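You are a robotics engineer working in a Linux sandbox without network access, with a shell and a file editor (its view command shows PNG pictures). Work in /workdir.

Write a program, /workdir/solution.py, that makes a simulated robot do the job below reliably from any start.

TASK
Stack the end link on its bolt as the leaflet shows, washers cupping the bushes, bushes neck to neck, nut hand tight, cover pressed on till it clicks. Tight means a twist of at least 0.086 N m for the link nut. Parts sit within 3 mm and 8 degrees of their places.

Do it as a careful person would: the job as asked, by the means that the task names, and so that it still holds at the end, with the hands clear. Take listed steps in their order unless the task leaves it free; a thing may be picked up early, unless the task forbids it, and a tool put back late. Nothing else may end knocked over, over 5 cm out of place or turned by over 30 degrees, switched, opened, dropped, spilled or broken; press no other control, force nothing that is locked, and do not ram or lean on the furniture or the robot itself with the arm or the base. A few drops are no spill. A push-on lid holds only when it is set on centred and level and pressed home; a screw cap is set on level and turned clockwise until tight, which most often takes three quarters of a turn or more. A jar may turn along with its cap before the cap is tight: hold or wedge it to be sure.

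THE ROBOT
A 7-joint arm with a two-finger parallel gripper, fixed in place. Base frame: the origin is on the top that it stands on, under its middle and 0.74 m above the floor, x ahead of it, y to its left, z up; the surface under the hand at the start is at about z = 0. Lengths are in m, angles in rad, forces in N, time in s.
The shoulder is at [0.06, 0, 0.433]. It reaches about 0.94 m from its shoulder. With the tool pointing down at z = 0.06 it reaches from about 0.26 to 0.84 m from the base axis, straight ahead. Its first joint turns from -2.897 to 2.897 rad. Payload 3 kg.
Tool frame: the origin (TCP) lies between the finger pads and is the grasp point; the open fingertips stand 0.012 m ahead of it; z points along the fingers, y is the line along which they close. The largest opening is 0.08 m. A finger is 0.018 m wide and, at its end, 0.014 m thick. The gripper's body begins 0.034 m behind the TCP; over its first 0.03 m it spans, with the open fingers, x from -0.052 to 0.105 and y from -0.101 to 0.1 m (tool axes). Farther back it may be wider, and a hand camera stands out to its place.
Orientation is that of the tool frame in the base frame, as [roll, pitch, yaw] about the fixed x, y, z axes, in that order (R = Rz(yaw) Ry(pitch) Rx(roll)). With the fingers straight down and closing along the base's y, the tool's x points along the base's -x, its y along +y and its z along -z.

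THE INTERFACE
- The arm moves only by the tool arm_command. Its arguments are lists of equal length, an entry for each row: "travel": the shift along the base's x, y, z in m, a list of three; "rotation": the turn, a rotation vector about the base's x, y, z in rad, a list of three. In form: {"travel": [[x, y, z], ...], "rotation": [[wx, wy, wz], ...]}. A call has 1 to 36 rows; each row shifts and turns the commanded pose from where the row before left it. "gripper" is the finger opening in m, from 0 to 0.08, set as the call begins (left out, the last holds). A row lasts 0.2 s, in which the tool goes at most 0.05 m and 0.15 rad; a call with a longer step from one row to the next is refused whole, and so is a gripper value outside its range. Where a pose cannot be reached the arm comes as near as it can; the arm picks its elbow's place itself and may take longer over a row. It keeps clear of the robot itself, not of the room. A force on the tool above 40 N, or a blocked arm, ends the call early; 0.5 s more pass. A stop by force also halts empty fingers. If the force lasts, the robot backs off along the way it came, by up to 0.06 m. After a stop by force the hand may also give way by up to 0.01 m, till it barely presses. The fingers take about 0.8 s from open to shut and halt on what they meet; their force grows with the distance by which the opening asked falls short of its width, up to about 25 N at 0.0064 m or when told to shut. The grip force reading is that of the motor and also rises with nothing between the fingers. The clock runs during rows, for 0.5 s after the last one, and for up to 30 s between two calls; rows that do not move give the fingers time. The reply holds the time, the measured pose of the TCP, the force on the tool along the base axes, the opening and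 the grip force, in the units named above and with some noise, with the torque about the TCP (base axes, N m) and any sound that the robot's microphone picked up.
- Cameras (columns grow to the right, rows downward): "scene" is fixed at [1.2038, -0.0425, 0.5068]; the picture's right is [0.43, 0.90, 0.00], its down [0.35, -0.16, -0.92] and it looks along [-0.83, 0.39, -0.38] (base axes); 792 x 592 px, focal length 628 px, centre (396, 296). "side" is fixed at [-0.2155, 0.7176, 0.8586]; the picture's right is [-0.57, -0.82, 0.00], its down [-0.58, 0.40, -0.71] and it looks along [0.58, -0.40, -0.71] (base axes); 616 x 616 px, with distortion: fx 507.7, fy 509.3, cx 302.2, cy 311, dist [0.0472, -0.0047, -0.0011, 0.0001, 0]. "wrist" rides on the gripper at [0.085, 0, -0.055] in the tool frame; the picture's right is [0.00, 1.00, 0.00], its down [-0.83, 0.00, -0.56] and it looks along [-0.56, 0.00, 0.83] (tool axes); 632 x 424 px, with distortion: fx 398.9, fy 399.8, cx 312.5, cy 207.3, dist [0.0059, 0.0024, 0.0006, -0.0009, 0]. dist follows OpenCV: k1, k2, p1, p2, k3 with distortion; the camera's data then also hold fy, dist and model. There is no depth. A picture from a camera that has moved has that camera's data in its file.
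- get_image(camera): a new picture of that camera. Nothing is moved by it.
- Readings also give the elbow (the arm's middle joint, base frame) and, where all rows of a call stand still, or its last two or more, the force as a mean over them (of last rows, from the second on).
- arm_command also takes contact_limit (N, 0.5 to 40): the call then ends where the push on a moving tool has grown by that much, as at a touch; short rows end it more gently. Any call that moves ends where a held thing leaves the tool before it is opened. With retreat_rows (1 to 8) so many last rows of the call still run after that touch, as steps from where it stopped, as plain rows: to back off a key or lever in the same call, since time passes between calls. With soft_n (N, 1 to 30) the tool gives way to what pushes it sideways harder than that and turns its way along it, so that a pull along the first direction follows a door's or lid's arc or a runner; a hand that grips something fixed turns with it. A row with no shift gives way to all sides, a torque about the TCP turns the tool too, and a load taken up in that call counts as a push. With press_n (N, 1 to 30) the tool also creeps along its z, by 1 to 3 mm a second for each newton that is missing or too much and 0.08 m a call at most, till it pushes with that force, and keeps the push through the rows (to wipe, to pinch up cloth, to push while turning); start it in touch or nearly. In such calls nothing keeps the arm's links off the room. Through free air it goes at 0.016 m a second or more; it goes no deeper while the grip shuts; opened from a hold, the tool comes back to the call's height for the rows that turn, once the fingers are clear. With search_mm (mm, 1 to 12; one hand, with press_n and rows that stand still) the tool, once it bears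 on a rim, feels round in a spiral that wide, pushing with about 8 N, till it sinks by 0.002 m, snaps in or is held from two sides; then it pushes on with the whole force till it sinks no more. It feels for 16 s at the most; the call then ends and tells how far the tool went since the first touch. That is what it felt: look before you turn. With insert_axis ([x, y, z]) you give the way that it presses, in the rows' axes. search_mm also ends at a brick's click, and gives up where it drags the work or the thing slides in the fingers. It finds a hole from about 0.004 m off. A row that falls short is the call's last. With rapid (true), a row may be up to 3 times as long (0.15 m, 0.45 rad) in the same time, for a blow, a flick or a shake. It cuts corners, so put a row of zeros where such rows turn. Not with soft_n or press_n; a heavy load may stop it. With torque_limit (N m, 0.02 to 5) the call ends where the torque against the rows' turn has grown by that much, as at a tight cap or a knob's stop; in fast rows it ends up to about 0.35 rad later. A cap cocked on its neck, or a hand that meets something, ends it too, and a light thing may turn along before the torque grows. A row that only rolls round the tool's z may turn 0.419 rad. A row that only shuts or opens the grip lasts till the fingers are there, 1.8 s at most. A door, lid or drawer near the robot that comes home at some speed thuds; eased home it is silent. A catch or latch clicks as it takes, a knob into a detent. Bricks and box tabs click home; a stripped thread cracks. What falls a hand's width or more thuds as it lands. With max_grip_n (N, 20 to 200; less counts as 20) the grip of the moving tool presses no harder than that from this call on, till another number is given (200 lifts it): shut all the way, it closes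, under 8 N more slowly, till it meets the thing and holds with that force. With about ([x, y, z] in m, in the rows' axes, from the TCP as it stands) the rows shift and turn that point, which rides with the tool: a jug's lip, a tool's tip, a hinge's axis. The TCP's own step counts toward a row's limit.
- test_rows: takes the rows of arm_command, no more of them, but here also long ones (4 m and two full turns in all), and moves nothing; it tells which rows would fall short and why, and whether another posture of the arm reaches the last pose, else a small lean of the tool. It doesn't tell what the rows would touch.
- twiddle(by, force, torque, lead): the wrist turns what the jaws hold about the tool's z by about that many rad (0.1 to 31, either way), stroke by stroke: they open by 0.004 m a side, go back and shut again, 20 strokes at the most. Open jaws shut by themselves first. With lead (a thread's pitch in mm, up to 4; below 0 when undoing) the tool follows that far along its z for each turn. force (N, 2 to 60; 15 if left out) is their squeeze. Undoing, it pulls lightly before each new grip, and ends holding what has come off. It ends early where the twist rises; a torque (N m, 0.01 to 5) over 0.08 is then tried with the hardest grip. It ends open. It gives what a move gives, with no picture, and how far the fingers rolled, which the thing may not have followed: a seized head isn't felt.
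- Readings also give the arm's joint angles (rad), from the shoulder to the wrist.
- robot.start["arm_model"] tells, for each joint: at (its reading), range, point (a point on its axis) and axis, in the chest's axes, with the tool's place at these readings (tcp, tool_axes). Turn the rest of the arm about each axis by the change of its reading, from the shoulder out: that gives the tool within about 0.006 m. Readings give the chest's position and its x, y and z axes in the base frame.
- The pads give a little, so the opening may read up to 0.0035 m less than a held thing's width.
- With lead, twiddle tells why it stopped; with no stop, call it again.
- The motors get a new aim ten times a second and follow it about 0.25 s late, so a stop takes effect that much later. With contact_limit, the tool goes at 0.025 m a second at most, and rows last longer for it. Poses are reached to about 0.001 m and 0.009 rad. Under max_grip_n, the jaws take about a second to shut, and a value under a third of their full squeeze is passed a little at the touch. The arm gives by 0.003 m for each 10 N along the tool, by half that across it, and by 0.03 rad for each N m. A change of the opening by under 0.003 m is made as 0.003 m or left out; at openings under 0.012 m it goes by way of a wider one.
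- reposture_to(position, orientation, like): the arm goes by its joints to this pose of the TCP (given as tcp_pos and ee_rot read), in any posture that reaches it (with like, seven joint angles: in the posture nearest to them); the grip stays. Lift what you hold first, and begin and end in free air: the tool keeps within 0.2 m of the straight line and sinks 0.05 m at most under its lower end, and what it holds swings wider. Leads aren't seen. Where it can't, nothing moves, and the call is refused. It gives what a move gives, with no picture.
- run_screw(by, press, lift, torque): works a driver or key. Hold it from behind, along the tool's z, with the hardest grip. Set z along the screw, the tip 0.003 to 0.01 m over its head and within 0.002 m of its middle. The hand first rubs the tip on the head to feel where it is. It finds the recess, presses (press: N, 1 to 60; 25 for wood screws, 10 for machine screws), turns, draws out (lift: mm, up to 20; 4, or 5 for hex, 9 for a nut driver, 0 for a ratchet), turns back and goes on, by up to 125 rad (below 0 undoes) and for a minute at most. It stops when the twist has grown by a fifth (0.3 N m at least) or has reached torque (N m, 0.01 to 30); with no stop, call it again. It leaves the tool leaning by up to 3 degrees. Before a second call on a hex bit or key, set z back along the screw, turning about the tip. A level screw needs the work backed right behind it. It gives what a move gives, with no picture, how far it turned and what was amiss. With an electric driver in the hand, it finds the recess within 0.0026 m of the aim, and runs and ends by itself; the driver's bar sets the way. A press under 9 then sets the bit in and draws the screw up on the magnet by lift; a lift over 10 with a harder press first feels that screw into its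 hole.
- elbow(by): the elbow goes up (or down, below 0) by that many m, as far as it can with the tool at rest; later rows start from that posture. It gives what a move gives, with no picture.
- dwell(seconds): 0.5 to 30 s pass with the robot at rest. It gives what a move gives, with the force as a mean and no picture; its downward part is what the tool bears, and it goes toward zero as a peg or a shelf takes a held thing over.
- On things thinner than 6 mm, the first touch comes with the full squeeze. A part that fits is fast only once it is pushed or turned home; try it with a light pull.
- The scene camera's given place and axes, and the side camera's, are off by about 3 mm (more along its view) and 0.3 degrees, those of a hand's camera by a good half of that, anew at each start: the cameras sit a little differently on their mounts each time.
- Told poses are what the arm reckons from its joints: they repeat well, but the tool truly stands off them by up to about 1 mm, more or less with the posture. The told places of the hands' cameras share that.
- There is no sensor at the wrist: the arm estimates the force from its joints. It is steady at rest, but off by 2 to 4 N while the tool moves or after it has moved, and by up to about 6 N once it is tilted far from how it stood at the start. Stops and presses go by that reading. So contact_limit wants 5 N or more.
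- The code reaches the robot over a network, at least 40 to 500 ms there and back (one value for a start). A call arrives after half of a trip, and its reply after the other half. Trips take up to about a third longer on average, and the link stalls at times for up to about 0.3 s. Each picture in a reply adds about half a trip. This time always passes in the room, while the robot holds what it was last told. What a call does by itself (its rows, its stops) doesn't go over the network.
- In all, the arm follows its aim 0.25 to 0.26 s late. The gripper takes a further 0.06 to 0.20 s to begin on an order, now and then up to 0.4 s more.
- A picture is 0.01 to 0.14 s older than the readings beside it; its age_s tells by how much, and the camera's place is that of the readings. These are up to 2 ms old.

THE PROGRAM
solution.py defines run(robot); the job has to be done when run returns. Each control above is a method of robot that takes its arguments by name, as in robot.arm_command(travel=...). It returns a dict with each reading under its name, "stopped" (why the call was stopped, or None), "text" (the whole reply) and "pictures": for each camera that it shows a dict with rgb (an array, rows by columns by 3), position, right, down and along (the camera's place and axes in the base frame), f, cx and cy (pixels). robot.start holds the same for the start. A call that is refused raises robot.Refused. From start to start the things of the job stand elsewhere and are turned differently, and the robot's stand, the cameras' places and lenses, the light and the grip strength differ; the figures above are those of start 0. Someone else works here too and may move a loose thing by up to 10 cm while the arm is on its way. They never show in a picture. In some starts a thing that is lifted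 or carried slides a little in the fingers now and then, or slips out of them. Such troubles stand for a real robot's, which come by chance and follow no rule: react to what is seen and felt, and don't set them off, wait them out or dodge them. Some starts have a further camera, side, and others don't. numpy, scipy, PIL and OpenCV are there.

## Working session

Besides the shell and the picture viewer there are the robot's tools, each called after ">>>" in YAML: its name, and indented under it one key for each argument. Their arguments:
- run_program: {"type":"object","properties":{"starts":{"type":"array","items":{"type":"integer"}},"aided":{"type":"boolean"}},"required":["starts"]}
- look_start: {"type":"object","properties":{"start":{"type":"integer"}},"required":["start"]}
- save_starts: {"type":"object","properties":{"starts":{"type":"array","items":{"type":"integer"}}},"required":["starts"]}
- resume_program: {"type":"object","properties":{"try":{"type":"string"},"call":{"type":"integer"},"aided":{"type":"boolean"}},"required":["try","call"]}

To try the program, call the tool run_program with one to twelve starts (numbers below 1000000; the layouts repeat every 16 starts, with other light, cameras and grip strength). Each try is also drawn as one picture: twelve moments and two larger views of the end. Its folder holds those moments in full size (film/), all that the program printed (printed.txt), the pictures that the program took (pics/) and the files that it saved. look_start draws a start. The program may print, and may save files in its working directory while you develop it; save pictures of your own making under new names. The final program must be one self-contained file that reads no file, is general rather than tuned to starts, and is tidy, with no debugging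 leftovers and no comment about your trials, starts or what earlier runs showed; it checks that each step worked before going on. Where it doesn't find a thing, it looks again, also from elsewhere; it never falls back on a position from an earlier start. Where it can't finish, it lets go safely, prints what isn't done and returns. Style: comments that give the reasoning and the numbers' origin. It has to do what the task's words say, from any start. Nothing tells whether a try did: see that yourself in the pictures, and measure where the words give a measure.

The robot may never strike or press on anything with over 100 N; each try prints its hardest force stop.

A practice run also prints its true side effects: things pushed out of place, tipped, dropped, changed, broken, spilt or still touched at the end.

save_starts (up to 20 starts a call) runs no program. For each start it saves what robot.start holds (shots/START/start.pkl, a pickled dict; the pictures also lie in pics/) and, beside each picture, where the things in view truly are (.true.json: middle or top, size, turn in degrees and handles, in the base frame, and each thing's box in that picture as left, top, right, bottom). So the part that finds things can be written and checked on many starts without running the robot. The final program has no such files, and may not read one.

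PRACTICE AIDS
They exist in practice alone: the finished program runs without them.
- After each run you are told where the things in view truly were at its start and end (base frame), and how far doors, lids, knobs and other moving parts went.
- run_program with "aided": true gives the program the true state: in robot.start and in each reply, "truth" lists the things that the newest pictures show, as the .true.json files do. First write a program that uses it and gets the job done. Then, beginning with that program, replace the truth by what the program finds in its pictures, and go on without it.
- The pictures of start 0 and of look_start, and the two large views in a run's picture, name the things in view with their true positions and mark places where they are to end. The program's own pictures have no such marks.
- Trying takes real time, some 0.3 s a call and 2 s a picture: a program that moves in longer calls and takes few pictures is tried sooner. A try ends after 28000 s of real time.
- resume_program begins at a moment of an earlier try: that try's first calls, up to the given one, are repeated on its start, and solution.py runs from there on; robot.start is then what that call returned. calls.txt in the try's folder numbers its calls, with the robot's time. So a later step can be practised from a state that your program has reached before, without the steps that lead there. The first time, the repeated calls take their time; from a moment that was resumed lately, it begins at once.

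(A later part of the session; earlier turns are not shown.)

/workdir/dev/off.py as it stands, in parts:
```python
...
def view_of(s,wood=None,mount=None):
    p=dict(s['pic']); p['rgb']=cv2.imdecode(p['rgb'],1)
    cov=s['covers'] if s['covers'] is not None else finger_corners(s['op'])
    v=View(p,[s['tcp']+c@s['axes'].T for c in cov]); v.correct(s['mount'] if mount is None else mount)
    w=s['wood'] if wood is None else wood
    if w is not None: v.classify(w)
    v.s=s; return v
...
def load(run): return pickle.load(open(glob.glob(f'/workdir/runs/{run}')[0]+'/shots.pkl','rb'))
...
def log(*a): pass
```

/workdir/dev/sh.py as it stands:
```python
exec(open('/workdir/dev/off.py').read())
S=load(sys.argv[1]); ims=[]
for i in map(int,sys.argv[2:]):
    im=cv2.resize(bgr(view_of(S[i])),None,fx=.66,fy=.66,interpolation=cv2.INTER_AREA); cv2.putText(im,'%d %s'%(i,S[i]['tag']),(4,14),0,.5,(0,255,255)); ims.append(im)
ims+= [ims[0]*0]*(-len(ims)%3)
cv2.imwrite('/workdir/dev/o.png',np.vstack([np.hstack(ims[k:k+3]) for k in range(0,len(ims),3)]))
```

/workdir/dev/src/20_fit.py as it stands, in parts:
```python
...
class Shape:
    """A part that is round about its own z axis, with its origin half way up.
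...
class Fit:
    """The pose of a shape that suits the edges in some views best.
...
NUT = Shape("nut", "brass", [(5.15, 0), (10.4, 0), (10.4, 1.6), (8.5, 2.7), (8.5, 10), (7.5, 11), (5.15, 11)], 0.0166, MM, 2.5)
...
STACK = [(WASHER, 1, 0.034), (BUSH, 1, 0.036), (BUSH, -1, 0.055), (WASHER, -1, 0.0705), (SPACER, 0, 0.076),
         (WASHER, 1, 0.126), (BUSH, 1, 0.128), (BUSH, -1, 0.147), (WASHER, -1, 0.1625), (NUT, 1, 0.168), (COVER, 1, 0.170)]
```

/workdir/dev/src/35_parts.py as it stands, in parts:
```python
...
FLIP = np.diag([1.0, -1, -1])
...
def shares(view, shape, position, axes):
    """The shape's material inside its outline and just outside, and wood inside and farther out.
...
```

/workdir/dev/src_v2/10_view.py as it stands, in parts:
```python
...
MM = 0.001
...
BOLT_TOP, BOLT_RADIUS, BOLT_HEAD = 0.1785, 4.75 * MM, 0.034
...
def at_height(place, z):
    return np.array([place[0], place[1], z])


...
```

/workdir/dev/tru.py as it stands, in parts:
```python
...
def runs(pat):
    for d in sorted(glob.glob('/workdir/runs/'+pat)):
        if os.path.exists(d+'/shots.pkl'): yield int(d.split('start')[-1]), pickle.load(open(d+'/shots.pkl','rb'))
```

>>> run_program:
  starts: [80,81,82,83,84,85,86,87,88,89,90,91]
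  aided: false

```text
start 80: the program ran to its end; ended at 1235 s after 609 calls; force stops 0; side effects: none; picture: runs/014_start80/film.png
truly, at the start (base frame, m): cup washer middle [0.214, 0.247, 0.033], turned -14.0 degrees; link bush middle [0.602, 0.425, 0.01], turned -1.0 degrees; link bush middle [0.686, 0.137, 0.01], turned -20.0 degrees; cup washer middle [0.23, 0.309, 0.029], turned -14.0 degrees; link spacer middle [0.67, 0.314, 0.025], turned -134.0 degrees; cup washer middle [0.317, 0.287, 0.033], turned -14.0 degrees; link bush middle [0.449, 0.402, 0.01], turned 142.0 degrees; link bush middle [0.656, 0.269, 0.01], turned 4.0 degrees; cup washer middle [0.301, 0.225, 0.029], turned -14.0 degrees; link nut middle [0.527, 0.138, 0.006], turned -154.0 degrees; nut cover middle [0.721, 0.371, 0.009], turned -50.0 degrees
truly, at the end (base frame, m): cup washer middle [0.45, 0.29, 0.129], turned -34.0 degrees; link bush middle [0.45, 0.29, 0.137], turned -10.0 degrees; link bush middle [0.45, 0.29, 0.156], turned 5.0 degrees; cup washer middle [0.451, 0.29, 0.165], turned -39.0 degrees; link spacer middle [0.449, 0.29, 0.101], turned -121.0 degrees; cup washer middle [0.45, 0.29, 0.037], turned -68.0 degrees; link bush middle [0.45, 0.29, 0.045], turned 138.0 degrees; link bush middle [0.45, 0.29, 0.064], turned 9.0 degrees; cup washer middle [0.45, 0.289, 0.073], turned -22.0 degrees; link nut middle [0.45, 0.29, 0.173], turned -173.0 degrees; nut cover middle [0.45, 0.29, 0.178], turned -53.0 degrees; leaflet middle [0.343, 0.54, 0.133], turned -1.0 degrees; washer board middle [0.266, 0.267, 0.018], turned -14.0 degrees
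Done: the link is stacked, the nut is tight and the cover has clicked.

start 81: the program ran to its end; ended at 1304 s after 542 calls; force stops 0; side effects: none; picture: runs/014_start81/film.png
truly, at the start (base frame, m): 
truly, at the end (base frame, m): cup washer middle [0.559, 0.149, 0.129], turned 167.0 degrees; link bush middle [0.559, 0.148, 0.137], turned 41.0 degrees; link bush middle [0.559, 0.149, 0.156], turned -117.0 degrees; cup washer middle [0.559, 0.149, 0.073], turned 131.0 degrees; link spacer middle [0.559, 0.149, 0.101], turned 87.0 degrees; cup washer middle [0.558, 0.148, 0.037], turned -177.0 degrees; link bush middle [0.559, 0.148, 0.046], turned -49.0 degrees; link bush middle [0.558, 0.149, 0.064], turned -104.0 degrees; cup washer middle [0.558, 0.149, 0.165], turned 162.0 degrees; link nut middle [0.559, 0.148, 0.173], turned 91.0 degrees; nut cover middle [0.559, 0.148, 0.178], turned -114.0 degrees; leaflet middle [0.857, 0.061, 0.133], turned -136.0 degrees; washer board middle [0.566, 0.383, 0.018], turned -174.0 degrees
Done: the link is stacked, the nut is tight and the cover has clicked.

start 82: the program did not end by itself; ended at 59 s after 49 calls; force stops 0; side effects: none; picture: runs/014_start82/film.png
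truly, at the start (base frame, m): cup washer middle [0.522, 0.387, 0.033], turned -132.0 degrees; link bush middle [0.515, 0.183, 0.01], turned 74.0 degrees; link bush middle [0.336, -0.155, 0.01], turned -114.0 degrees; cup washer middle [0.569, 0.345, 0.029], turned -132.0 degrees; link spacer middle [0.452, -0.073, 0.025], turned 40.0 degrees; cup washer middle [0.51, 0.278, 0.033], turned -132.0 degrees; link bush middle [0.468, -0.135, 0.01], turned -179.0 degrees; link bush middle [0.362, -0.06, 0.01], turned -156.0 degrees; cup washer middle [0.462, 0.32, 0.029], turned -132.0 degrees; link nut middle [0.407, 0.157, 0.006], turned 47.0 degrees; nut cover middle [0.254, -0.158, 0.009], turned 160.0 degrees; leaflet middle [0.738, -0.106, 0.133], turned -135.0 degrees
truly, at the end (base frame, m): cup washer middle [0.522, 0.387, 0.033], turned -132.0 degrees; link bush middle [0.515, 0.183, 0.01], turned 74.0 degrees; link bush middle [0.336, -0.155, 0.01], turned -114.0 degrees; cup washer middle [0.569, 0.345, 0.029], turned -132.0 degrees; link spacer middle [0.452, -0.073, 0.025], turned 40.0 degrees; cup washer middle [0.51, 0.278, 0.033], turned -132.0 degrees; link bush middle [0.468, -0.135, 0.01], turned -179.0 degrees; link bush middle [0.362, -0.06, 0.01], turned -156.0 degrees; cup washer middle [0.462, 0.32, 0.029], turned -132.0 degrees; link nut middle [0.407, 0.157, 0.006], turned 47.0 degrees; nut cover middle [0.254, -0.158, 0.009], turned 160.0 degrees; leaflet middle [0.738, -0.106, 0.133], turned -135.0 degrees

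start 83: the program ran to its end; ended at 1179 s after 537 calls; force stops 0; side effects: none; picture: runs/014_start83/film.png
truly, at the start (base frame, m): cup washer middle [0.168, -0.39, 0.033], turned -19.0 degrees; link bush middle [0.361, -0.415, 0.01], turned 10.0 degrees; link bush middle [0.782, -0.36, 0.01], turned -13.0 degrees; cup washer middle [0.189, -0.329, 0.029], turned -19.0 degrees; link spacer middle [0.665, -0.206, 0.025], turned -94.0 degrees; cup washer middle [0.274, -0.359, 0.033], turned -19.0 degrees; link bush middle [0.604, -0.179, 0.01], turned 62.0 degrees; link bush middle [0.625, -0.28, 0.01], turned 3.0 degrees; cup washer middle [0.253, -0.419, 0.029], turned -19.0 degrees; link nut middle [0.716, -0.151, 0.006], turned -25.0 degrees; nut cover middle [0.541, -0.312, 0.009], turned -63.0 degrees; washer board middle [0.221, -0.374, 0.018], turned -19.0 degrees
truly, at the end (base frame, m): cup washer middle [0.5, -0.26, 0.129], turned 40.0 degrees; link bush middle [0.5, -0.261, 0.137], turned 34.0 degrees; link bush middle [0.5, -0.261, 0.156], turned -18.0 degrees; cup washer middle [0.5, -0.261, 0.165], turned 19.0 degrees; link spacer middle [0.5, -0.26, 0.101], turned -104.0 degrees; cup washer middle [0.501, -0.26, 0.037], turned 8.0 degrees; link bush middle [0.5, -0.26, 0.045], turned 50.0 degrees; link bush middle [0.5, -0.26, 0.064], turned 1.0 degrees; cup washer middle [0.5, -0.26, 0.073], turned 17.0 degrees; nut cover middle [0.5, -0.26, 0.178], turned -62.0 degrees; leaflet middle [0.387, 0.029, 0.133], turned 0.0 degrees
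Done: the link is stacked, the nut is tight and the cover has clicked.

start 84: the program ran to its end; ended at 1076 s after 545 calls; force stops 0; side effects: none; picture: runs/014_start84/film.png
truly, at the start (base frame, m): cup washer middle [0.816, 0.328, 0.033], turned -160.0 degrees; link bush middle [0.631, 0.111, 0.01], turned 78.0 degrees; link bush middle [0.39, -0.026, 0.01], turned -152.0 degrees; cup washer middle [0.838, 0.267, 0.029], turned -160.0 degrees; link spacer middle [0.392, 0.047, 0.025], turned -140.0 degrees; cup washer middle [0.754, 0.237, 0.033], turned -160.0 degrees; link bush middle [0.597, 0.261, 0.01], turned 21.0 degrees; link bush middle [0.469, 0.048, 0.01], turned -165.0 degrees; cup washer middle [0.732, 0.297, 0.029], turned -160.0 degrees; link nut middle [0.525, -0.101, 0.006], turned 37.0 degrees; nut cover middle [0.449, 0.199, 0.009], turned -178.0 degrees
truly, at the end (base frame, m): cup washer middle [0.559, 0.149, 0.129], turned -164.0 degrees; link bush middle [0.558, 0.149, 0.045], turned 78.0 degrees; link bush middle [0.558, 0.148, 0.156], turned -135.0 degrees; cup washer middle [0.559, 0.148, 0.165], turned -166.0 degrees; link spacer middle [0.558, 0.149, 0.101], turned -132.0 degrees; cup washer middle [0.559, 0.149, 0.037], turned -174.0 degrees; link bush middle [0.558, 0.149, 0.137], turned 9.0 degrees; link bush middle [0.558, 0.149, 0.064], turned -154.0 degrees; cup washer middle [0.558, 0.149, 0.073], turned -161.0 degrees; link nut middle [0.559, 0.148, 0.173], turned -132.0 degrees; nut cover middle [0.559, 0.148, 0.178], turned 169.0 degrees; leaflet middle [0.847, 0.012, 0.133], turned -131.0 degrees; washer board middle [0.785, 0.282, 0.018], turned -160.0 degrees
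Done: the link is stacked, the nut is tight and the cover has clicked.

start 85: the program did not end by itself; ended at 69 s after 49 calls; force stops 0; side effects: none; picture: runs/014_start85/film.png
truly, at the start (base frame, m): cup washer middle [0.22, 0.296, 0.033], turned -28.0 degrees; link bush middle [0.477, 0.133, 0.01], turned 127.0 degrees; link bush middle [0.698, 0.192, 0.01], turned 14.0 degrees; cup washer middle [0.249, 0.352, 0.029], turned -28.0 degrees; link spacer middle [0.593, 0.152, 0.025], turned 84.0 degrees; cup washer middle [0.329, 0.311, 0.033], turned -28.0 degrees; link bush middle [0.508, 0.19, 0.01], turned 72.0 degrees; link bush middle [0.626, 0.338, 0.01], turned -19.0 degrees; cup washer middle [0.299, 0.254, 0.029], turned -28.0 degrees; link nut middle [0.656, 0.467, 0.006], turned -32.0 degrees; nut cover middle [0.807, 0.168, 0.009], turned 116.0 degrees; leaflet middle [0.329, 0.51, 0.133], turned 1.0 degrees
truly, at the end (base frame, m): cup washer middle [0.22, 0.296, 0.033], turned -28.0 degrees; link bush middle [0.477, 0.133, 0.01], turned 127.0 degrees; link bush middle [0.698, 0.192, 0.01], turned 14.0 degrees; cup washer middle [0.249, 0.352, 0.029], turned -28.0 degrees; link spacer middle [0.593, 0.152, 0.025], turned 84.0 degrees; cup washer middle [0.329, 0.311, 0.033], turned -28.0 degrees; link bush middle [0.508, 0.19, 0.01], turned 72.0 degrees; link bush middle [0.626, 0.338, 0.01], turned -19.0 degrees; cup washer middle [0.299, 0.254, 0.029], turned -28.0 degrees; link nut middle [0.656, 0.467, 0.006], turned -32.0 degrees; nut cover middle [0.807, 0.168, 0.009], turned 116.0 degrees; leaflet middle [0.329, 0.51, 0.133], turned 1.0 degrees; washer board middle [0.274, 0.303, 0.018],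 turned -28.0 degrees

start 86: the program did not end by itself; ended at 62 s after 49 calls; force stops 0; side effects: none; picture: runs/014_start86/film.png
truly, at the start (base frame, m): cup washer middle [0.669, -0.102, 0.033], turned 153.0 degrees; link bush middle [0.424, -0.343, 0.01], turned 155.0 degrees; link bush middle [0.318, -0.184, 0.01], turned -153.0 degrees; cup washer middle [0.64, -0.159, 0.029], turned 153.0 degrees; link spacer middle [0.254, -0.339, 0.025], turned 37.0 degrees; cup washer middle [0.56, -0.118, 0.033], turned 153.0 degrees; link bush middle [0.504, -0.3, 0.01], turned 63.0 degrees; link bush middle [0.278, -0.275, 0.01], turned -149.0 degrees; cup washer middle [0.589, -0.061, 0.029], turned 153.0 degrees; link nut middle [0.179, -0.242, 0.006], turned 154.0 degrees; nut cover middle [0.316, -0.356, 0.009], turned 180.0 degrees; washer board middle [0.614, -0.11, 0.018], turned 153.0 degrees
truly, at the end (base frame, m): cup washer middle [0.669, -0.102, 0.033], turned 153.0 degrees; link bush middle [0.424, -0.343, 0.01], turned 155.0 degrees; link bush middle [0.318, -0.184, 0.01], turned -153.0 degrees; cup washer middle [0.64, -0.159, 0.029], turned 153.0 degrees; link spacer middle [0.254, -0.339, 0.025], turned 37.0 degrees; cup washer middle [0.56, -0.118, 0.033], turned 153.0 degrees; link bush middle [0.504, -0.3, 0.01], turned 63.0 degrees; link bush middle [0.278, -0.275, 0.01], turned -149.0 degrees; cup washer middle [0.589, -0.061, 0.029], turned 153.0 degrees; link nut middle [0.179, -0.242, 0.006], turned 154.0 degrees; nut cover middle [0.316, -0.356, 0.009], turned 180.0 degrees; washer board middle [0.614, -0.11, 0.018], turned 153.0 degrees; leaflet middle [0.557, -0.514, 0.133], turned -178.0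 degrees

start 87: the program did not end by itself; ended at 55 s after 49 calls; force stops 0; side effects: none; picture: runs/014_start87/film.png
truly, at the start (base frame, m): cup washer middle [0.622, 0.28, 0.033], turned -140.0 degrees; link bush middle [0.276, -0.054, 0.01], turned -169.0 degrees; link bush middle [0.273, -0.132, 0.01], turned -135.0 degrees; cup washer middle [0.663, 0.231, 0.029], turned -140.0 degrees; link spacer middle [0.455, -0.076, 0.025], turned -59.0 degrees; cup washer middle [0.594, 0.173, 0.033], turned -140.0 degrees; link bush middle [0.36, 0.128, 0.01], turned 40.0 degrees; link bush middle [0.308, 0.065, 0.01], turned -161.0 degrees; cup washer middle [0.552, 0.223, 0.029], turned -140.0 degrees; link nut middle [0.237, -0.191, 0.006], turned 112.0 degrees; nut cover middle [0.44, 0.094, 0.009], turned -34.0 degrees
truly, at the end (base frame, m): cup washer middle [0.622, 0.28, 0.033], turned -140.0 degrees; link bush middle [0.276, -0.054, 0.01], turned -169.0 degrees; link bush middle [0.273, -0.132, 0.01], turned -135.0 degrees; cup washer middle [0.663, 0.231, 0.029], turned -140.0 degrees; link spacer middle [0.455, -0.076, 0.025], turned -59.0 degrees; cup washer middle [0.594, 0.173, 0.033], turned -140.0 degrees; link bush middle [0.36, 0.128, 0.01], turned 40.0 degrees; link bush middle [0.308, 0.065, 0.01], turned -161.0 degrees; cup washer middle [0.552, 0.223, 0.029], turned -140.0 degrees; link nut middle [0.237, -0.191, 0.006], turned 112.0 degrees; nut cover middle [0.44, 0.094, 0.009], turned -34.0 degrees; leaflet middle [0.74, -0.102, 0.133], turned -137.0 degrees; washer board middle [0.608, 0.227, 0.018], turned -140.0 degrees

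start 88: the program ran to its end; ended at 1147 s after 562 calls; force stops 0; side effects: none; picture: runs/014_start88/film.png
truly, at the start (base frame, m): cup washer middle [0.745, -0.255, 0.033], turned 155.0 degrees; link bush middle [0.338, -0.37, 0.01], turned -113.0 degrees; link bush middle [0.12, -0.189, 0.01], turned 162.0 degrees; cup washer middle [0.718, -0.313, 0.029], turned 155.0 degrees; link spacer middle [0.458, -0.421, 0.025], turned -179.0 degrees; cup washer middle [0.636, -0.275, 0.033], turned 155.0 degrees; link bush middle [0.004, -0.304, 0.01], turned -145.0 degrees; link bush middle [0.311, -0.267, 0.01], turned 170.0 degrees; cup washer middle [0.663, -0.217, 0.029], turned 155.0 degrees; link nut middle [0.278, -0.364, 0.006], turned -60.0 degrees; nut cover middle [0.238, -0.251, 0.009], turned 172.0 degrees
truly, at the end (base frame, m): cup washer middle [0.4, -0.29, 0.129], turned 128.0 degrees; link bush middle [0.4, -0.29, 0.045], turned -102.0 degrees; link bush middle [0.4, -0.289, 0.156], turned -167.0 degrees; cup washer middle [0.4, -0.289, 0.165], turned 140.0 degrees; link spacer middle [0.401, -0.29, 0.101], turned -174.0 degrees; cup washer middle [0.4, -0.29, 0.037], turned 143.0 degrees; link bush middle [0.4, -0.29, 0.137], turned -86.0 degrees; link bush middle [0.4, -0.29, 0.064], turned 164.0 degrees; cup washer middle [0.399, -0.29, 0.073], turned 90.0 degrees; link nut middle [0.4, -0.29, 0.173], turned -74.0 degrees; nut cover middle [0.4, -0.29, 0.178], turned -146.0 degrees; leaflet middle [0.483, -0.588, 0.133], turned -180.0 degrees
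Done: the link is stacked, the nut is tight and the cover has clicked.

start 89: the program ran to its end; ended at 1137 s after 538 calls; force stops 0; side effects: none; picture: runs/014_start89/film.png
truly, at the start (base frame, m): cup washer middle [0.246, 0.233, 0.033], turned 17.0 degrees; link bush middle [0.578, 0.268, 0.01], turned -36.0 degrees; link bush middle [0.787, 0.246, 0.01], turned 19.0 degrees; cup washer middle [0.228, 0.294, 0.029], turned 17.0 degrees; link spacer middle [0.803, 0.154, 0.025], turned -106.0 degrees; cup washer middle [0.314, 0.32, 0.033], turned 17.0 degrees; link bush middle [0.569, 0.162, 0.01], turned -151.0 degrees; link bush middle [0.649, 0.224, 0.01], turned -15.0 degrees; cup washer middle [0.332, 0.259, 0.029], turned 17.0 degrees; link nut middle [0.79, 0.298, 0.006], turned 3.0 degrees; nut cover middle [0.7, 0.205, 0.009], turned 103.0 degrees; washer board middle [0.28, 0.277, 0.018], turned 17.0 degrees; leaflet middle [0.39, 0.491, 0.133], turned -1.0 degrees
truly, at the end (base frame, m): cup washer middle [0.5, 0.24, 0.129], turned -6.0 degrees; link bush middle [0.5, 0.24, 0.045], turned -33.0 degrees; link bush middle [0.5, 0.241, 0.156], turned 28.0 degrees; cup washer middle [0.5, 0.24, 0.165], turned -15.0 degrees; link spacer middle [0.499, 0.24, 0.101], turned -91.0 degrees; cup washer middle [0.5, 0.24, 0.037], turned -19.0 degrees; link bush middle [0.5, 0.24, 0.137], turned -139.0 degrees; link bush middle [0.5, 0.24, 0.064], turned -15.0 degrees; cup washer middle [0.5, 0.241, 0.073], turned 37.0 degrees; link nut middle [0.5, 0.24, 0.173], turned 60.0 degrees; nut cover middle [0.5, 0.24, 0.178], turned 117.0 degrees; leaflet middle [0.39, 0.491, 0.133], turned -1.0 degrees; washer board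 middle [0.28, 0.277, 0.018], turned 17.0 degrees
Done: the link is stacked, the nut is tight and the cover has clicked.

start 90: the program ran to its end; ended at 1241 s after 538 calls; force stops 0; side effects: none; picture: runs/014_start90/film.png
truly, at the start (base frame, m): cup washer middle [0.233, 0.15, 0.033], turned -17.0 degrees; link bush middle [0.388, 0.311, 0.01], turned 89.0 degrees; link bush middle [0.722, 0.171, 0.01], turned -39.0 degrees; cup washer middle [0.252, 0.212, 0.029], turned -17.0 degrees; link spacer middle [0.426, 0.189, 0.025], turned -132.0 degrees; cup washer middle [0.338, 0.185, 0.033], turned -17.0 degrees; link bush middle [0.547, 0.116, 0.01], turned 95.0 degrees; link bush middle [0.6, 0.282, 0.01], turned -24.0 degrees; cup washer middle [0.319, 0.124, 0.029], turned -17.0 degrees; link nut middle [0.503, 0.339, 0.006], turned -41.0 degrees; nut cover middle [0.844, 0.275, 0.009], turned -17.0 degrees
truly, at the end (base frame, m): cup washer middle [0.5, 0.24, 0.129], turned -30.0 degrees; link bush middle [0.5, 0.24, 0.045], turned 74.0 degrees; link bush middle [0.5, 0.24, 0.156], turned -26.0 degrees; cup washer middle [0.5, 0.24, 0.165], turned -37.0 degrees; link spacer middle [0.5, 0.241, 0.101], turned -132.0 degrees; cup washer middle [0.5, 0.24, 0.037], turned -22.0 degrees; link bush middle [0.5, 0.24, 0.137], turned 110.0 degrees; link bush middle [0.5, 0.24, 0.064], turned -30.0 degrees; cup washer middle [0.5, 0.24, 0.073], turned -7.0 degrees; link nut middle [0.5, 0.24, 0.173], turned -78.0 degrees; nut cover middle [0.5, 0.24, 0.178], turned -8.0 degrees; washer board middle [0.284, 0.166, 0.018], turned -16.0 degrees; leaflet middle [0.323, 0.507, 0.133], turned -5.0 degrees
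Done: the link is stacked, the nut is tight and the cover has clicked.

start 91: the program ran to its end; ended at 1214 s after 545 calls; force stops 0; side effects: none; picture: runs/014_start91/film.png
truly, at the start (base frame, m): cup washer middle [0.719, 0.369, 0.033], turned -168.0 degrees; link bush middle [0.345, -0.084, 0.01], turned -92.0 degrees; link bush middle [0.257, 0.058, 0.01], turned -162.0 degrees; cup washer middle [0.732, 0.306, 0.029], turned -168.0 degrees; link spacer middle [0.581, 0.194, 0.025], turned -89.0 degrees; cup washer middle [0.644, 0.288, 0.033], turned -168.0 degrees; link bush middle [0.463, 0.19, 0.01], turned -109.0 degrees; link bush middle [0.423, -0.071, 0.01], turned -102.0 degrees; cup washer middle [0.631, 0.351, 0.029], turned -168.0 degrees; link nut middle [0.37, 0.177, 0.006], turned -55.0 degrees; nut cover middle [0.24, -0.144, 0.009], turned 128.0 degrees; side view leaflet middle [0.494, -0.28, 0.133], turned -157.0 degrees
truly, at the end (base frame, m): cup washer middle [0.523, 0.113, 0.129], turned 172.0 degrees; link bush middle [0.524, 0.113, 0.137], turned -63.0 degrees; link bush middle [0.523, 0.113, 0.156], turned -165.0 degrees; cup washer middle [0.524, 0.113, 0.165], turned -179.0 degrees; link spacer middle [0.523, 0.114, 0.101], turned -91.0 degrees; cup washer middle [0.523, 0.113, 0.037], turned -100.0 degrees; link bush middle [0.523, 0.113, 0.045], turned -126.0 degrees; link bush middle [0.523, 0.113, 0.064], turned -72.0 degrees; cup washer middle [0.523, 0.114, 0.073], turned -180.0 degrees; link nut middle [0.523, 0.113, 0.173], turned -32.0 degrees; nut cover middle [0.523, 0.113, 0.178], turned 172.0 degrees; leaflet middle [0.778, 0.083, 0.133], turned -126.0 degrees; washer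 board middle [0.681, 0.329, 0.018], turned -168.0 degrees
Done: the link is stacked, the nut is tight and the cover has clicked.
```

```bash
cd /workdir; for s in 82 85 86 87; do echo == $s; ls runs/014_start$s; tail -3 runs/014_start$s/printed.txt; tail -2 runs/014_start$s/calls.txt | cut -c1-150; cat runs/014_start$s/log.txt | head -3; done; free -m; dmesg 2>/dev/null | tail -5; cat /sys/fs/cgroup/memory.max /sys/fs/cgroup/memory.events 2>/dev/null; nproc
```

```text
== 82
calls.txt
film
film.png
log.txt
pics
printed.txt
solution.py
48 57.7 s get_image
49 59.3 s arm_command
[21] calibration [452.68  42.63  88.94] [-2.06 -0.69  2.2   0.88 -1.24  1.43] 0.7095452509993461 [ 0.88  -0.744  0.506]
== 85
calls.txt
film
film.png
log.txt
pics
printed.txt
solution.py
48 67.1 s get_image
49 68.8 s arm_command
[21] calibration [499.86 239.59  89.52] [-1.26  0.27 -0.03 -0.73  1.19  1.4 ] 0.6488250852283748 [0.67 0.96 0.43]
== 86
calls.txt
film
film.png
log.txt
pics
printed.txt
solution.py
48 60.6 s get_image
49 62.4 s arm_command
[21] calibration [ 449.26 -239.75   88.75] [-0.9  -0.54 -0.3  -2.19 -0.58 -0.23] 0.6406577712870122 [-0.69 -0.94 -0.  ]
== 87
calls.txt
film
film.png
log.txt
pics
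printed.txt
solution.py
48 53.0 s get_image
49 54.5 s arm_command
[21] calibration [452.4   42.35  89.27] [-0.5  -0.84 -4.   -0.35  1.98  2.09] 0.6573927360548594 [-0.36 -1.34  0.42]
               total        used        free      shared  buff/cache   available
Mem:            3984         353        3430          13         431        3630
Swap:              0           0           0
2
```

```bash
cd /workdir; python3 dev/lg.py '014*' | cut -c1-150
```

```text
== 014_start80
  b [42] hold [1.5 0. 7.07] change [0.3 0.01 -1.34] [-0. -0. -0.] 0.72 2.04 stayed 0.53
  w [51] reply 352.5 [451.2 289.7 180.2] None row 8: TOUCH [0.9, 0.9, 0.4] 0.0304
  w [51] tip [0.11 -0.47 -4.99] [0.9, 0.9, 0.4]
  s [60] hold [0.02 0. 14.3 ] change [-2.66 -0.19 2.68] [0. 0.056 0. ] 0.40 1.21 stayed 1.00
  s [61] reply 440.6 [450.2 289. 184.2] None row 9: TOUCH [2.0, 4.5, -0.1] 0.0189
  b [85] reply 658.5 [450.5 290.7 190.9] None row 6: TOUCH [2.1, -0.7, 0.5] 0.029
  b [85] tip [-0.56 0.07 -2.54] [2.1, -0.7, 0.5]
  b [87] reply 665.9 [450.8 290.8 191.5] None row 8: TOUCH [2.0, 0.0, 1.1] 0.029
  b [87] tip [-0.05 0.02 -1.9 ] [2.0, 0.0, 1.1]
  b [89] reply 673.4 [451.8 290.6 192.2] None row 7: TOUCH [2.0, 0.1, 0.8] 0.029
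  b [89] tip [0.93 -0.04 -1.78] [2.0, 0.1, 0.8]
  b [91] reply 681.0 [450.9 291. 191.8] None row 7: TOUCH [2.9, -1.1, 0.4] 0.029
  b [91] tip [0.13 0.57 -1.88] [2.9, -1.1, 0.4]
  b [93] reply 692.9 [450.2 290.8 191.3] None row 7: TOUCH [2.1, -0.3, 1.0] 0.029
  b [93] tip [-0.69 0.36 -2.18] [2.1, -0.3, 1.0]
  n [107] look 2 nut [527.13 137.17 6.09] [-0.087 -0.127 0.291] [0. 0. 1.] 0.50 1.06
  n [107] SETBACK no nut is where one was seen 809.9
  n [126] reply 1132.0 [450.4 289.6 183.4] None the twist at the wrist rose to the torque asked for [2.5, -0.1, 1.0] 0.0268
  c [134] tip [-0.15 -0.34 -6.24] [2.0, -1.8, 1.4]
  c [136] on bolt cover 0.6 [-0.173 -0.518] 0.65 1.04 first 0.63 1.01
  c [136] reply 1227.8 [450.3 290.3 199.7] snap None [-2.9, -2.0, 20.3] 0.0
== 014_start81
  b [45] on bolt bush 1.9 [-0.364 0.405] 0.79 1.67 first 0.79 1.66
  w [91] reply 828.1 [559.8 149.3 180.5] None row 9: TOUCH [0.1, 0.9, 1.9] 0.0306
  w [91] tip [0.29 0.14 -3.68] [0.1, 0.9, 1.9]
  w [92] hold [0.41 0.29 2.94] change [-0.167 -0.341 0.063] [-0. 0.085 -0. ] 0.76 2.28 stayed 2.28
  n [107] reply 1178.1 [558.8 148.6 183.7] None the twist at the wrist rose to the torque asked for [-0.2, 2.5, 1.5] 0.0266
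  c [114] hold [0.01 0. 5.95] change [1.43 0.08 -0.6 ] [-0. 0.004 0. ] 0.82 1.44 stayed 1.44
  c [115] reply 1262.7 [558.3 149.4 186.3] None row 3: it sank and bears again, or is held from two sides; the commanded pose is now the measured o [-
  c [115] search time: 1262.7 | tcp_pos: [0.5583, 0.1494, 0.1863] | ee_rot: [-3.1 touch: [-0.0013, -0.0011, -0.0033] | chest position: [0.0, 0.0002, 0
  c [115] tip [-0.82 -1.03 -6.27] [-0.1, 1.2, 1.7]
  c [117] on bolt cover 2.1 [-0.111 -0.804] 0.80 1.50 first 0.79 1.47
  c [117] reply 1295.0 [559.6 149.5 199.3] snap None [-9.7, -2.3, 26.9] 0.0
== 014_start82
== 014_start83
  w [29] on bolt washer 1.6 [0.142 0.635] 0.85 2.03 first 0.84 2.03
  w [53] on bolt washer 1.7 [-1.03 0. ] 0.77 1.99 first 0.75 1.97
  b [75] reply 609.4 [499.5 -261.3 191.3] None row 8: TOUCH [0.6, 0.5, 0.6] 0.0295
  b [75] tip [-0.14 -0.12 -1.58] [0.6, 0.5, 0.6]
  n [105] reply 1059.9 [499.9 -260.7 182.8] None the twist at the wrist rose to the torque asked for [0.8, 0.8, -1.8] 0.0274
  c [113] tip [0.12 0.56 -6.19] [0.8, 1.9, 1.7]
  c [115] on bolt cover 1.6 [-0.248 0.783] 0.95 1.79 first 0.95 1.77
  c [115] reply 1171.8 [500.6 -260.4 199.4] snap None [-1.9, 3.5, 14.1] 0.0
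== 014_start84
  n [99] tip [-0.467 -0.207 -0.749] [0.5, -0.5, 0.5]
  n [105] reply 976.2 [559.1 148.7 182.7] None the twist at the wrist rose to the torque asked for [0.8, 0.2, -0.2] 0.0307
  c [113] tip [0.06 -0.37 -6.18] [-1.3, -0.3, 7.4]
  c [115] on bolt cover 1.6 [0.062 -0.385] 0.90 1.52 first 0.90 1.51
  c [115] reply 1069.5 [559.7 149.1 199.9] snap None [-6.8, -2.3, 23.1] 0.0
== 014_start85
== 014_start86
== 014_start87
== 014_start88
  w [63] SETBACK this washer lies upside down 455.8
  b [77] reply 595.3 [400. -288.9 154.8] None row 7: TOUCH [-2.4, -2.3, 3.2] 0.0295
  n [100] hold [-0.69 0. 9.6 ] change [1.58 -0.37 -0.35] [0. -0.007 -0.043] 0.62 1.75 stayed 1.75
  n [107] reply 1039.5 [399.6 -289.4 184.7] None the twist at the wrist rose to the torque asked for [-5.3, -1.9, 0.0] 0.0274
  c [115] reply 1111.4 [399.4 -289.7 186.2] None row 3: it sank and bears again, or is held from two sides; the commanded pose is now the measured o [
  c [115] search time: 1111.4 | tcp_pos: [0.3994, -0.2897, 0.1862] | ee_rot: [-3. first touch: [-0.0009, 0.0, 0.0001] | chest position: [-0.0, -0.0, 0
  c [115] tip [-1.63 -0.27 -6.8 ] [-3.3, -2.4, 1.7]
  c [117] on bolt cover 0.8 [-0.529 -0.03 ] 0.86 1.28 first 0.86 1.27
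  c [117] reply 1140.2 [401. -289.3 199.1] snap None [-3.9, 2.4, 20.2] 0.0
== 014_start89
  w [26] hold [-0.11 -0. 1.5 ] change [1.46 0.02 0.11] [-0. -0.006 0. ] 0.74 1.76 stayed 0.96
  w [27] reply 109.1 [501.6 241.9 182. ] None row 6: TOUCH [0.6, -1.7, -0.1] 0.0304
  w [27] tip [0.57 0.171 -0.838] [0.6, -1.7, -0.1]
  n [105] reply 1025.1 [499.9 240.6 183.1] None the twist at the wrist rose to the torque asked for [1.2, -0.5, 0.2] 0.029
  c [113] reply 1097.7 [499.1 241.1 186.5] None row 3: it sank and bears again, or is held from two sides; the commanded pose is now the measured o [2
  c [113] search time: 1097.7 | tcp_pos: [0.4991, 0.2411, 0.1865] | ee_rot: [-3.1 uch: [-0.001, -0.0003, -0.0001] | chest position: [-0.0001, 0.0001, 
  c [113] tip [-0.72 -0.38 -7.09] [2.4, -1.0, 1.7]
  c [115] on bolt cover 1.7 [-0.589 -0.077] 0.64 0.91 first 0.61 0.83
  c [115] reply 1127.6 [500.3 240.8 199.6] snap None [-7.0, -6.2, 22.6] 0.0
== 014_start90
  w [26] hold [-0.31 0. 2.07] change [-2.06 -0.03 0.14] [-0. -0.005 0. ] 0.63 1.58 stayed 0.81
  w [50] hold [-0.33 -0. 4.22] change [1.41 -0.04 -4.29] [0. 0.074 -0. ] 0.40 1.76 stayed 0.57
  s [54] look 1 spacer [425.75 188.36 25.03] [0.005 -0.163 0.635] [0. 0. 1.] 0.42 1.52
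  s [55] look 2 spacer [426.01 188.65 24.52] [0.255 0.294 -0.505] [0. 0. 1.] 0.43 1.46
  s [56] look 3 spacer [425.8 188.62 24.95] [-0.207 -0.031 0.429] [0. 0. 1.] 0.43 1.34
  n [99] tip [0.106 -0.301 -0.541] [-0.2, 0.6, -1.8]
  n [105] reply 1116.6 [500. 239.8 182.4] None the twist at the wrist rose to the torque asked for [-0.5, 1.1, -2.5] 0.0295
  c [113] tip [0.09 -0.04 -6.98] [-3.3, 1.3, -0.3]
  c [115] reply 1232.8 [500.8 239.6 199.1] snap None [-7.3, -5.6, 19.3] 0.0
== 014_start91
  n [105] reply 1094.4 [523.5 113.2 182.5] None the twist at the wrist rose to the torque asked for [-0.4, -0.3, 1.1] 0.0267
  c [113] tip [-0.2 -0.42 -7.05] [-0.5, -1.1, 3.2]
  c [115] reply 1206.9 [523.4 113.6 199.3] snap None [-6.3, -2.6, 25.1] 0.0
```

```bash
cd /workdir; grep -E '^\[(8[3-9]|9[0-7]|10[5-9]|11[0-8])\]' runs/014_start80/log.txt | grep -v "reply\|survey" | cut -c1-170; python3 dev/sh.py 014_start80 83 84 85 86 87 94 105 106 136
```

```text
[84] hold [ 0.26 -0.    5.67] change [ 0.587  0.088 -0.236] [ 0.    -0.002 -0.   ] 0.61 1.77 stayed 1.77
[85] tip [-0.56  0.07 -2.54] [2.1, -0.7, 0.5]
[86] hold [0.85 0.09 5.43] change [ 0.124 -0.142 -0.044] [-0.     0.011 -0.   ] 0.63 1.80 stayed 1.80
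[87] tip [-0.05  0.02 -1.9 ] [2.0, 0.0, 1.1]
[88] hold [ 0.97 -0.05  5.39] change [-0.115 -0.077  0.58 ] [-0.     0.003 -0.   ] 0.66 1.79 stayed 1.79
[89] tip [ 0.93 -0.04 -1.78] [2.0, 0.1, 0.8]
[90] hold [ 0.86 -0.13  5.97] change [-0.174 -0.074 -0.303] [ 0.    -0.003  0.   ] 0.62 1.77 stayed 1.77
[91] tip [ 0.13  0.57 -1.88] [2.9, -1.1, 0.4]
[92] hold [ 0.68 -0.21  5.67] change [ 0.056  0.201 -0.205] [-0.     0.007 -0.   ] 0.64 1.81 stayed 1.81
[93] tip [-0.69  0.36 -2.18] [2.1, -0.3, 1.0]
[94] hold [ 0.74 -0.01  5.46] change [ 0.559 -0.67  -0.615] [-0.     0.004  0.   ] 0.62 1.83 stayed 1.83
[95] tip [ -0.51  -0.9  -12.38] [2.3, -1.7, 1.4]
[97] on bolt bush 0.0 [-0.39   0.156] 0.81 1.73 first 0.81 1.72
[97] plan washer -1 [0.231 0.31  0.028] twist 0.7 lean 0.00 gap 19 [154. 141. 129. 118. 110. 103.  87.] 725.0
[105] on bolt washer -1.0 [0.066 0.279] 0.64 1.48 first 0.64 1.48
[105] plan nut 1 [0.528 0.138 0.005] twist 0.7 lean 0.00 gap 47 [127. 109.  94.  80.  68.  61.  55.] 797.3
[106] look 1 nut [527.22 137.29   5.8 ] [-0.813 -0.399  0.741] [0. 0. 1.] 1.00 2.15
[107] look 2 nut [527.13 137.17   6.09] [-0.087 -0.127  0.291] [0. 0. 1.] 0.50 1.06
[107] SETBACK no nut is where one was seen 809.9
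[114]     nut [0.556 0.233 0.004] [-0.33  0.21 -0.92] 0.99 1.73
[114]     cover [0.723 0.371 0.008] [0. 0. 1.] 0.95 1.66
[114] plan nut 1 [0.556 0.233 0.004] twist 1.8 lean -0.20 gap 19 [115.  98.  80.  65.  52.  44.  40.] 840.0
[115] look 1 nut [556.4  231.97   5.32] [ 0.1  -0.98  1.53] [ 0. -0.  1.] 1.00 2.14
[116] look 2 nut [556.45 231.87   5.42] [ 0.049 -0.094  0.098] [ 0. -0.  1.] 1.00 2.13
[116] replan twist 1.7 lean -0.20 gap 15
[117] look 3 nut [556.4  231.76   5.58] [-0.047 -0.111  0.164] [ 0. -0.  1.] 1.00 2.04
[117] gripped 0.0165 22.8 [-1.58  0.   11.64] level -0.20 [1.3, -0.6, -0.4]
```

View /workdir/dev/o.png

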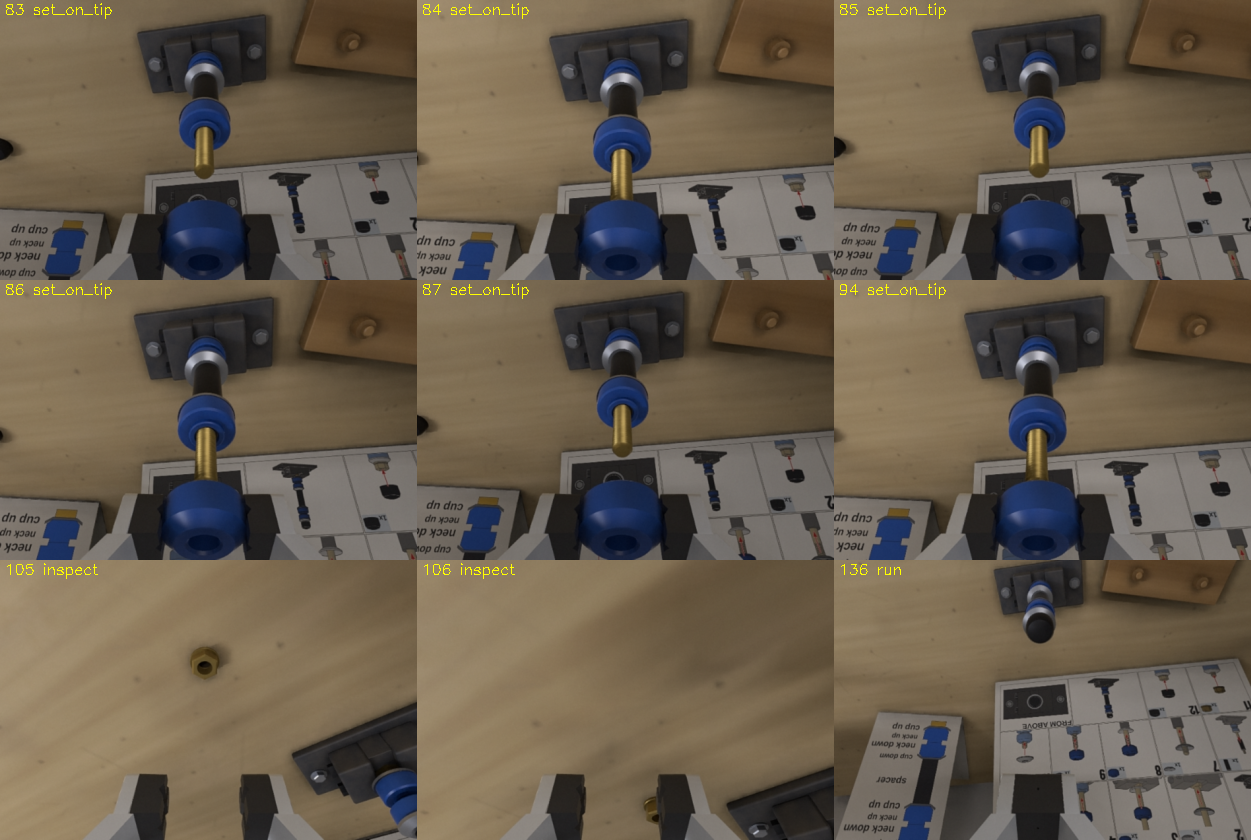

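```bash
cd /workdir; cat > dev/t23.py <<'E'
exec(open('/workdir/dev/off.py').read())
import re
TIP=Shape("tip","brass",[(0,0),(4.75,0),(4.75,7.5),(3.75,10),(0,10)],hidden_below=0.5)
def nums(s): return [float(x) for x in re.findall(r'-?\d+\.?\d*',s)]
for st,S in runs('014_*'):
    L=open(f'/workdir/runs/014_start{st}/log.txt').read().split('\n')
    b=np.array(nums(L[0])[1:4])*MM; b[2]=0
    tips={int(nums(l)[0]):nums(l)[1:4] for l in L if '] tip' in l}; holds=[int(nums(l)[0]) for l in L if '] hold' in l]
    print(st,b*1000); o=[]
    for h in holds:
        s=S[h-1]; v=view_of(s)
        if s['note']['shape']=='cover': continue
        f=Fit([v],TIP,at_height(b,BOLT_TOP-.005),[1.5*MM,1.5*MM,0,0,0,0],reaches=(6,3,2,2))
        d=(f.position-b)[:2]*1000; t=tips[h+1]
        o.append('%s(%.1f %.1f|%.2f)%s'%(s['note']['shape'][0],*d,f.score,'STOP' if t[2]>-7 and s['note']['shape']!='nut' else ''))
    print('  ',*o)
E
python3 dev/t23.py
```

```text
80 [450.88 289.85   0.  ]
   w(-0.7 -0.1|0.81) b(-0.6 -0.4|0.72) b(-0.6 -0.3|0.70) w(-0.8 -0.4|0.80)STOP w(-1.0 -0.5|0.77) s(-0.3 -0.4|0.73) w(-0.8 -0.5|0.74) b(-0.4 -0.6|0.84) b(-0.5 -0.5|0.76)STOP b(-0.4 -0.5|0.78)STOP b(-0.6 -0.8|0.73)STOP b(-0.6 -0.7|0.74)STOP b(-0.6 -0.7|0.73)STOP b(-0.5 -0.6|0.69) w(-0.6 -0.5|0.71) n(-0.3 -0.1|0.80)
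81 [558.96 149.16   0.  ]
   w(0.2 0.2|0.75) b(0.1 0.1|0.78) b(0.2 -0.4|0.78) w(0.3 0.5|0.70) s(-0.0 -0.3|0.83) w(0.4 0.1|0.70) b(0.2 0.3|0.79) b(0.2 0.2|0.77) w(0.3 -0.1|0.80)STOP w(0.3 -0.1|0.77) n(-0.1 0.2|0.78)
83 [ 499.77 -260.89    0.  ]
   w(0.4 0.2|0.79) b(0.2 0.3|0.63) b(0.2 -0.0|0.77) w(0.0 0.1|0.78) s(0.1 0.2|0.76) w(-0.1 0.3|0.77) b(-0.0 0.2|0.72)STOP b(0.3 0.2|0.73) b(0.2 0.3|0.84) w(0.2 0.1|0.72) n(0.2 0.3|0.80)
84 [559.2  148.87   0.  ]
   w(-0.2 0.2|0.76) b(-0.5 0.1|0.79) b(0.2 -0.1|0.84) w(0.1 0.3|0.76) s(0.1 0.3|0.75) w(0.6 0.0|0.37) b(0.2 -0.2|0.85) b(0.1 -0.1|0.76) w(1.4 -0.0|0.15) n(-0.1 0.2|0.78)
88 [ 400.41 -289.62    0.  ]
   w(-0.2 -0.1|0.83) b(-0.1 -0.3|0.54) b(-0.3 -0.0|0.80) w(0.0 -0.1|0.78) s(-0.2 -0.2|0.86) w(0.3 -0.2|0.62) b(-0.4 -0.3|0.83) b(-0.1 -0.1|0.79) w(-0.2 -0.4|0.79) n(-0.1 -0.5|0.57)
89 [499.95 240.88   0.  ]
   w(0.1 0.2|0.86)STOP w(-0.1 0.4|0.86) b(-0.5 -0.2|0.85) b(0.2 0.3|0.78) w(-0.1 0.3|0.70) s(-0.1 0.0|0.81) w(0.1 0.2|0.86) b(-0.1 -0.0|0.83) b(-0.2 -0.2|0.75) w(0.1 0.1|0.74) n(-0.4 0.3|0.77)
90 [500.17 239.87   0.  ]
   w(-0.0 -0.0|0.74) b(-0.1 -0.2|0.86) b(-0.2 -0.1|0.81) w(-0.2 0.0|0.72) s(-0.3 -0.2|0.87) w(0.7 0.6|0.49) b(0.1 -0.7|0.83) b(-0.1 -0.3|0.84) w(-0.2 -0.2|0.82) n(-0.1 0.4|0.58)
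91 [523.41 113.08   0.  ]
   w(-0.0 -0.3|0.78) b(-0.2 -0.1|0.81) b(-0.0 -0.2|0.77) w(-0.3 -0.0|0.84) s(0.0 0.1|0.62) w(0.1 -0.1|0.70) b(-0.1 0.0|0.77) b(0.1 0.0|0.78) w(-0.0 -0.1|0.76) n(-0.1 -0.1|0.80)
```

```bash
cd /workdir; cat > dev/t24.py <<'E'
exec(open('/workdir/dev/off.py').read())
import re
def nums(s): return [float(x) for x in re.findall(r'-?\d+\.?\d*',s)]
def test(views,bolt,shape,way,seat):
    heights = np.arange(seat, BOLT_TOP + 0.002, 0.003) + shape.height / 2
    ways = [spin @ FLIP if way < 0 else spin for spin in shape.spins]
    fits = [Fit(views, shape, at_height(bolt, z), [0.5 * MM, 0.5 * MM, 1.5 * MM, 0, 0, 0.2 * (shape is NUT)], axes, reaches=(5, 3, 2)) for z in heights for axes in ways]
    fit = max(fits, key=lambda fit: fit.merit + 0.2 * (fit.position[2] < heights[0] + 0.004))
    fill=[shares(v,shape,fit.position,fit.axes)[0] for v in views]
    return fit.merit,min(fill)
R={}
for st,S in list(runs('014_*'))[int(sys.argv[1])::2]:
    L=open(f'/workdir/runs/014_start{st}/log.txt').read().split('\n')
    b=np.array(nums(L[0])[1:4])*MM; b[2]=0
    idx=[i for i,s in enumerate(S) if s['tag']=='find_on_bolt'][::2]
    first={}; last={}
    for i in idx: first.setdefault(S[i]['note']['seat'],i); last[S[i]['note']['seat']]=i
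    for k,(shape,way,seat) in enumerate(STACK):
        i=first[seat]; R.setdefault((k,'in'),[]).append(test([view_of(S[i]),view_of(S[i+1])],b,shape,way,seat))
        if k: i=last[STACK[k-1][2]]; R.setdefault((k,'out'),[]).append(test([view_of(S[i]),view_of(S[i+1])],b,shape,way,seat))
pickle.dump(R,open(f'/tmp/R{sys.argv[1]}.pkl','wb'))
E
(python3 dev/t24.py 0 & python3 dev/t24.py 1; wait); python3 - <<'E'
import pickle,numpy as np
A,B=[pickle.load(open(f'/tmp/R{k}.pkl','rb')) for k in (0,1)]
for k in A:
    a=np.array(A[k]+B[k]); print(k,'merit %.2f-%.2f fill %.2f-%.2f sum %.2f-%.2f'%(a[:,0].min(),a[:,0].max(),a[:,1].min(),a[:,1].max(),a.sum(1).min(),a.sum(1).max()))
E
```

```text
(0, 'in') merit 1.69-2.03 fill 0.79-0.83 sum 2.48-2.83
(1, 'in') merit 1.46-1.74 fill 0.82-0.85 sum 2.28-2.59
(1, 'out') merit 0.70-0.98 fill 0.00-0.00 sum 0.70-0.98
(2, 'in') merit 1.50-1.69 fill 0.82-0.83 sum 2.33-2.52
(2, 'out') merit 0.27-0.37 fill 0.40-0.63 sum 0.67-0.98
(3, 'in') merit 1.43-1.99 fill 0.81-0.84 sum 2.25-2.84
(3, 'out') merit 0.73-0.86 fill 0.02-0.04 sum 0.77-0.90
(4, 'in') merit 1.42-1.64 fill 0.65-0.84 sum 2.14-2.48
(4, 'out') merit 0.21-0.76 fill 0.00-0.11 sum 0.29-0.77
(5, 'in') merit 1.44-1.99 fill 0.81-0.83 sum 2.27-2.80
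(5, 'out') merit 0.40-0.52 fill 0.11-0.16 sum 0.51-0.64
(6, 'in') merit 1.40-1.73 fill 0.80-0.83 sum 2.20-2.54
(6, 'out') merit 0.50-0.62 fill 0.00-0.00 sum 0.50-0.62
(7, 'in') merit 1.51-1.85 fill 0.75-0.83 sum 2.33-2.60
(7, 'out') merit 0.12-0.30 fill 0.19-0.31 sum 0.37-0.57
(8, 'in') merit 1.44-1.93 fill 0.81-0.84 sum 2.26-2.75
(8, 'out') merit 0.53-0.77 fill 0.00-0.13 sum 0.54-0.79
(9, 'in') merit 1.72-2.17 fill 0.97-1.00 sum 2.69-3.17
(9, 'out') merit 0.54-0.79 fill 0.01-0.16 sum 0.59-0.90
(10, 'in') merit 0.91-1.79 fill 0.90-1.00 sum 1.91-2.78
(10, 'out') merit 0.43-0.63 fill 0.00-0.13 sum 0.43-0.67
```

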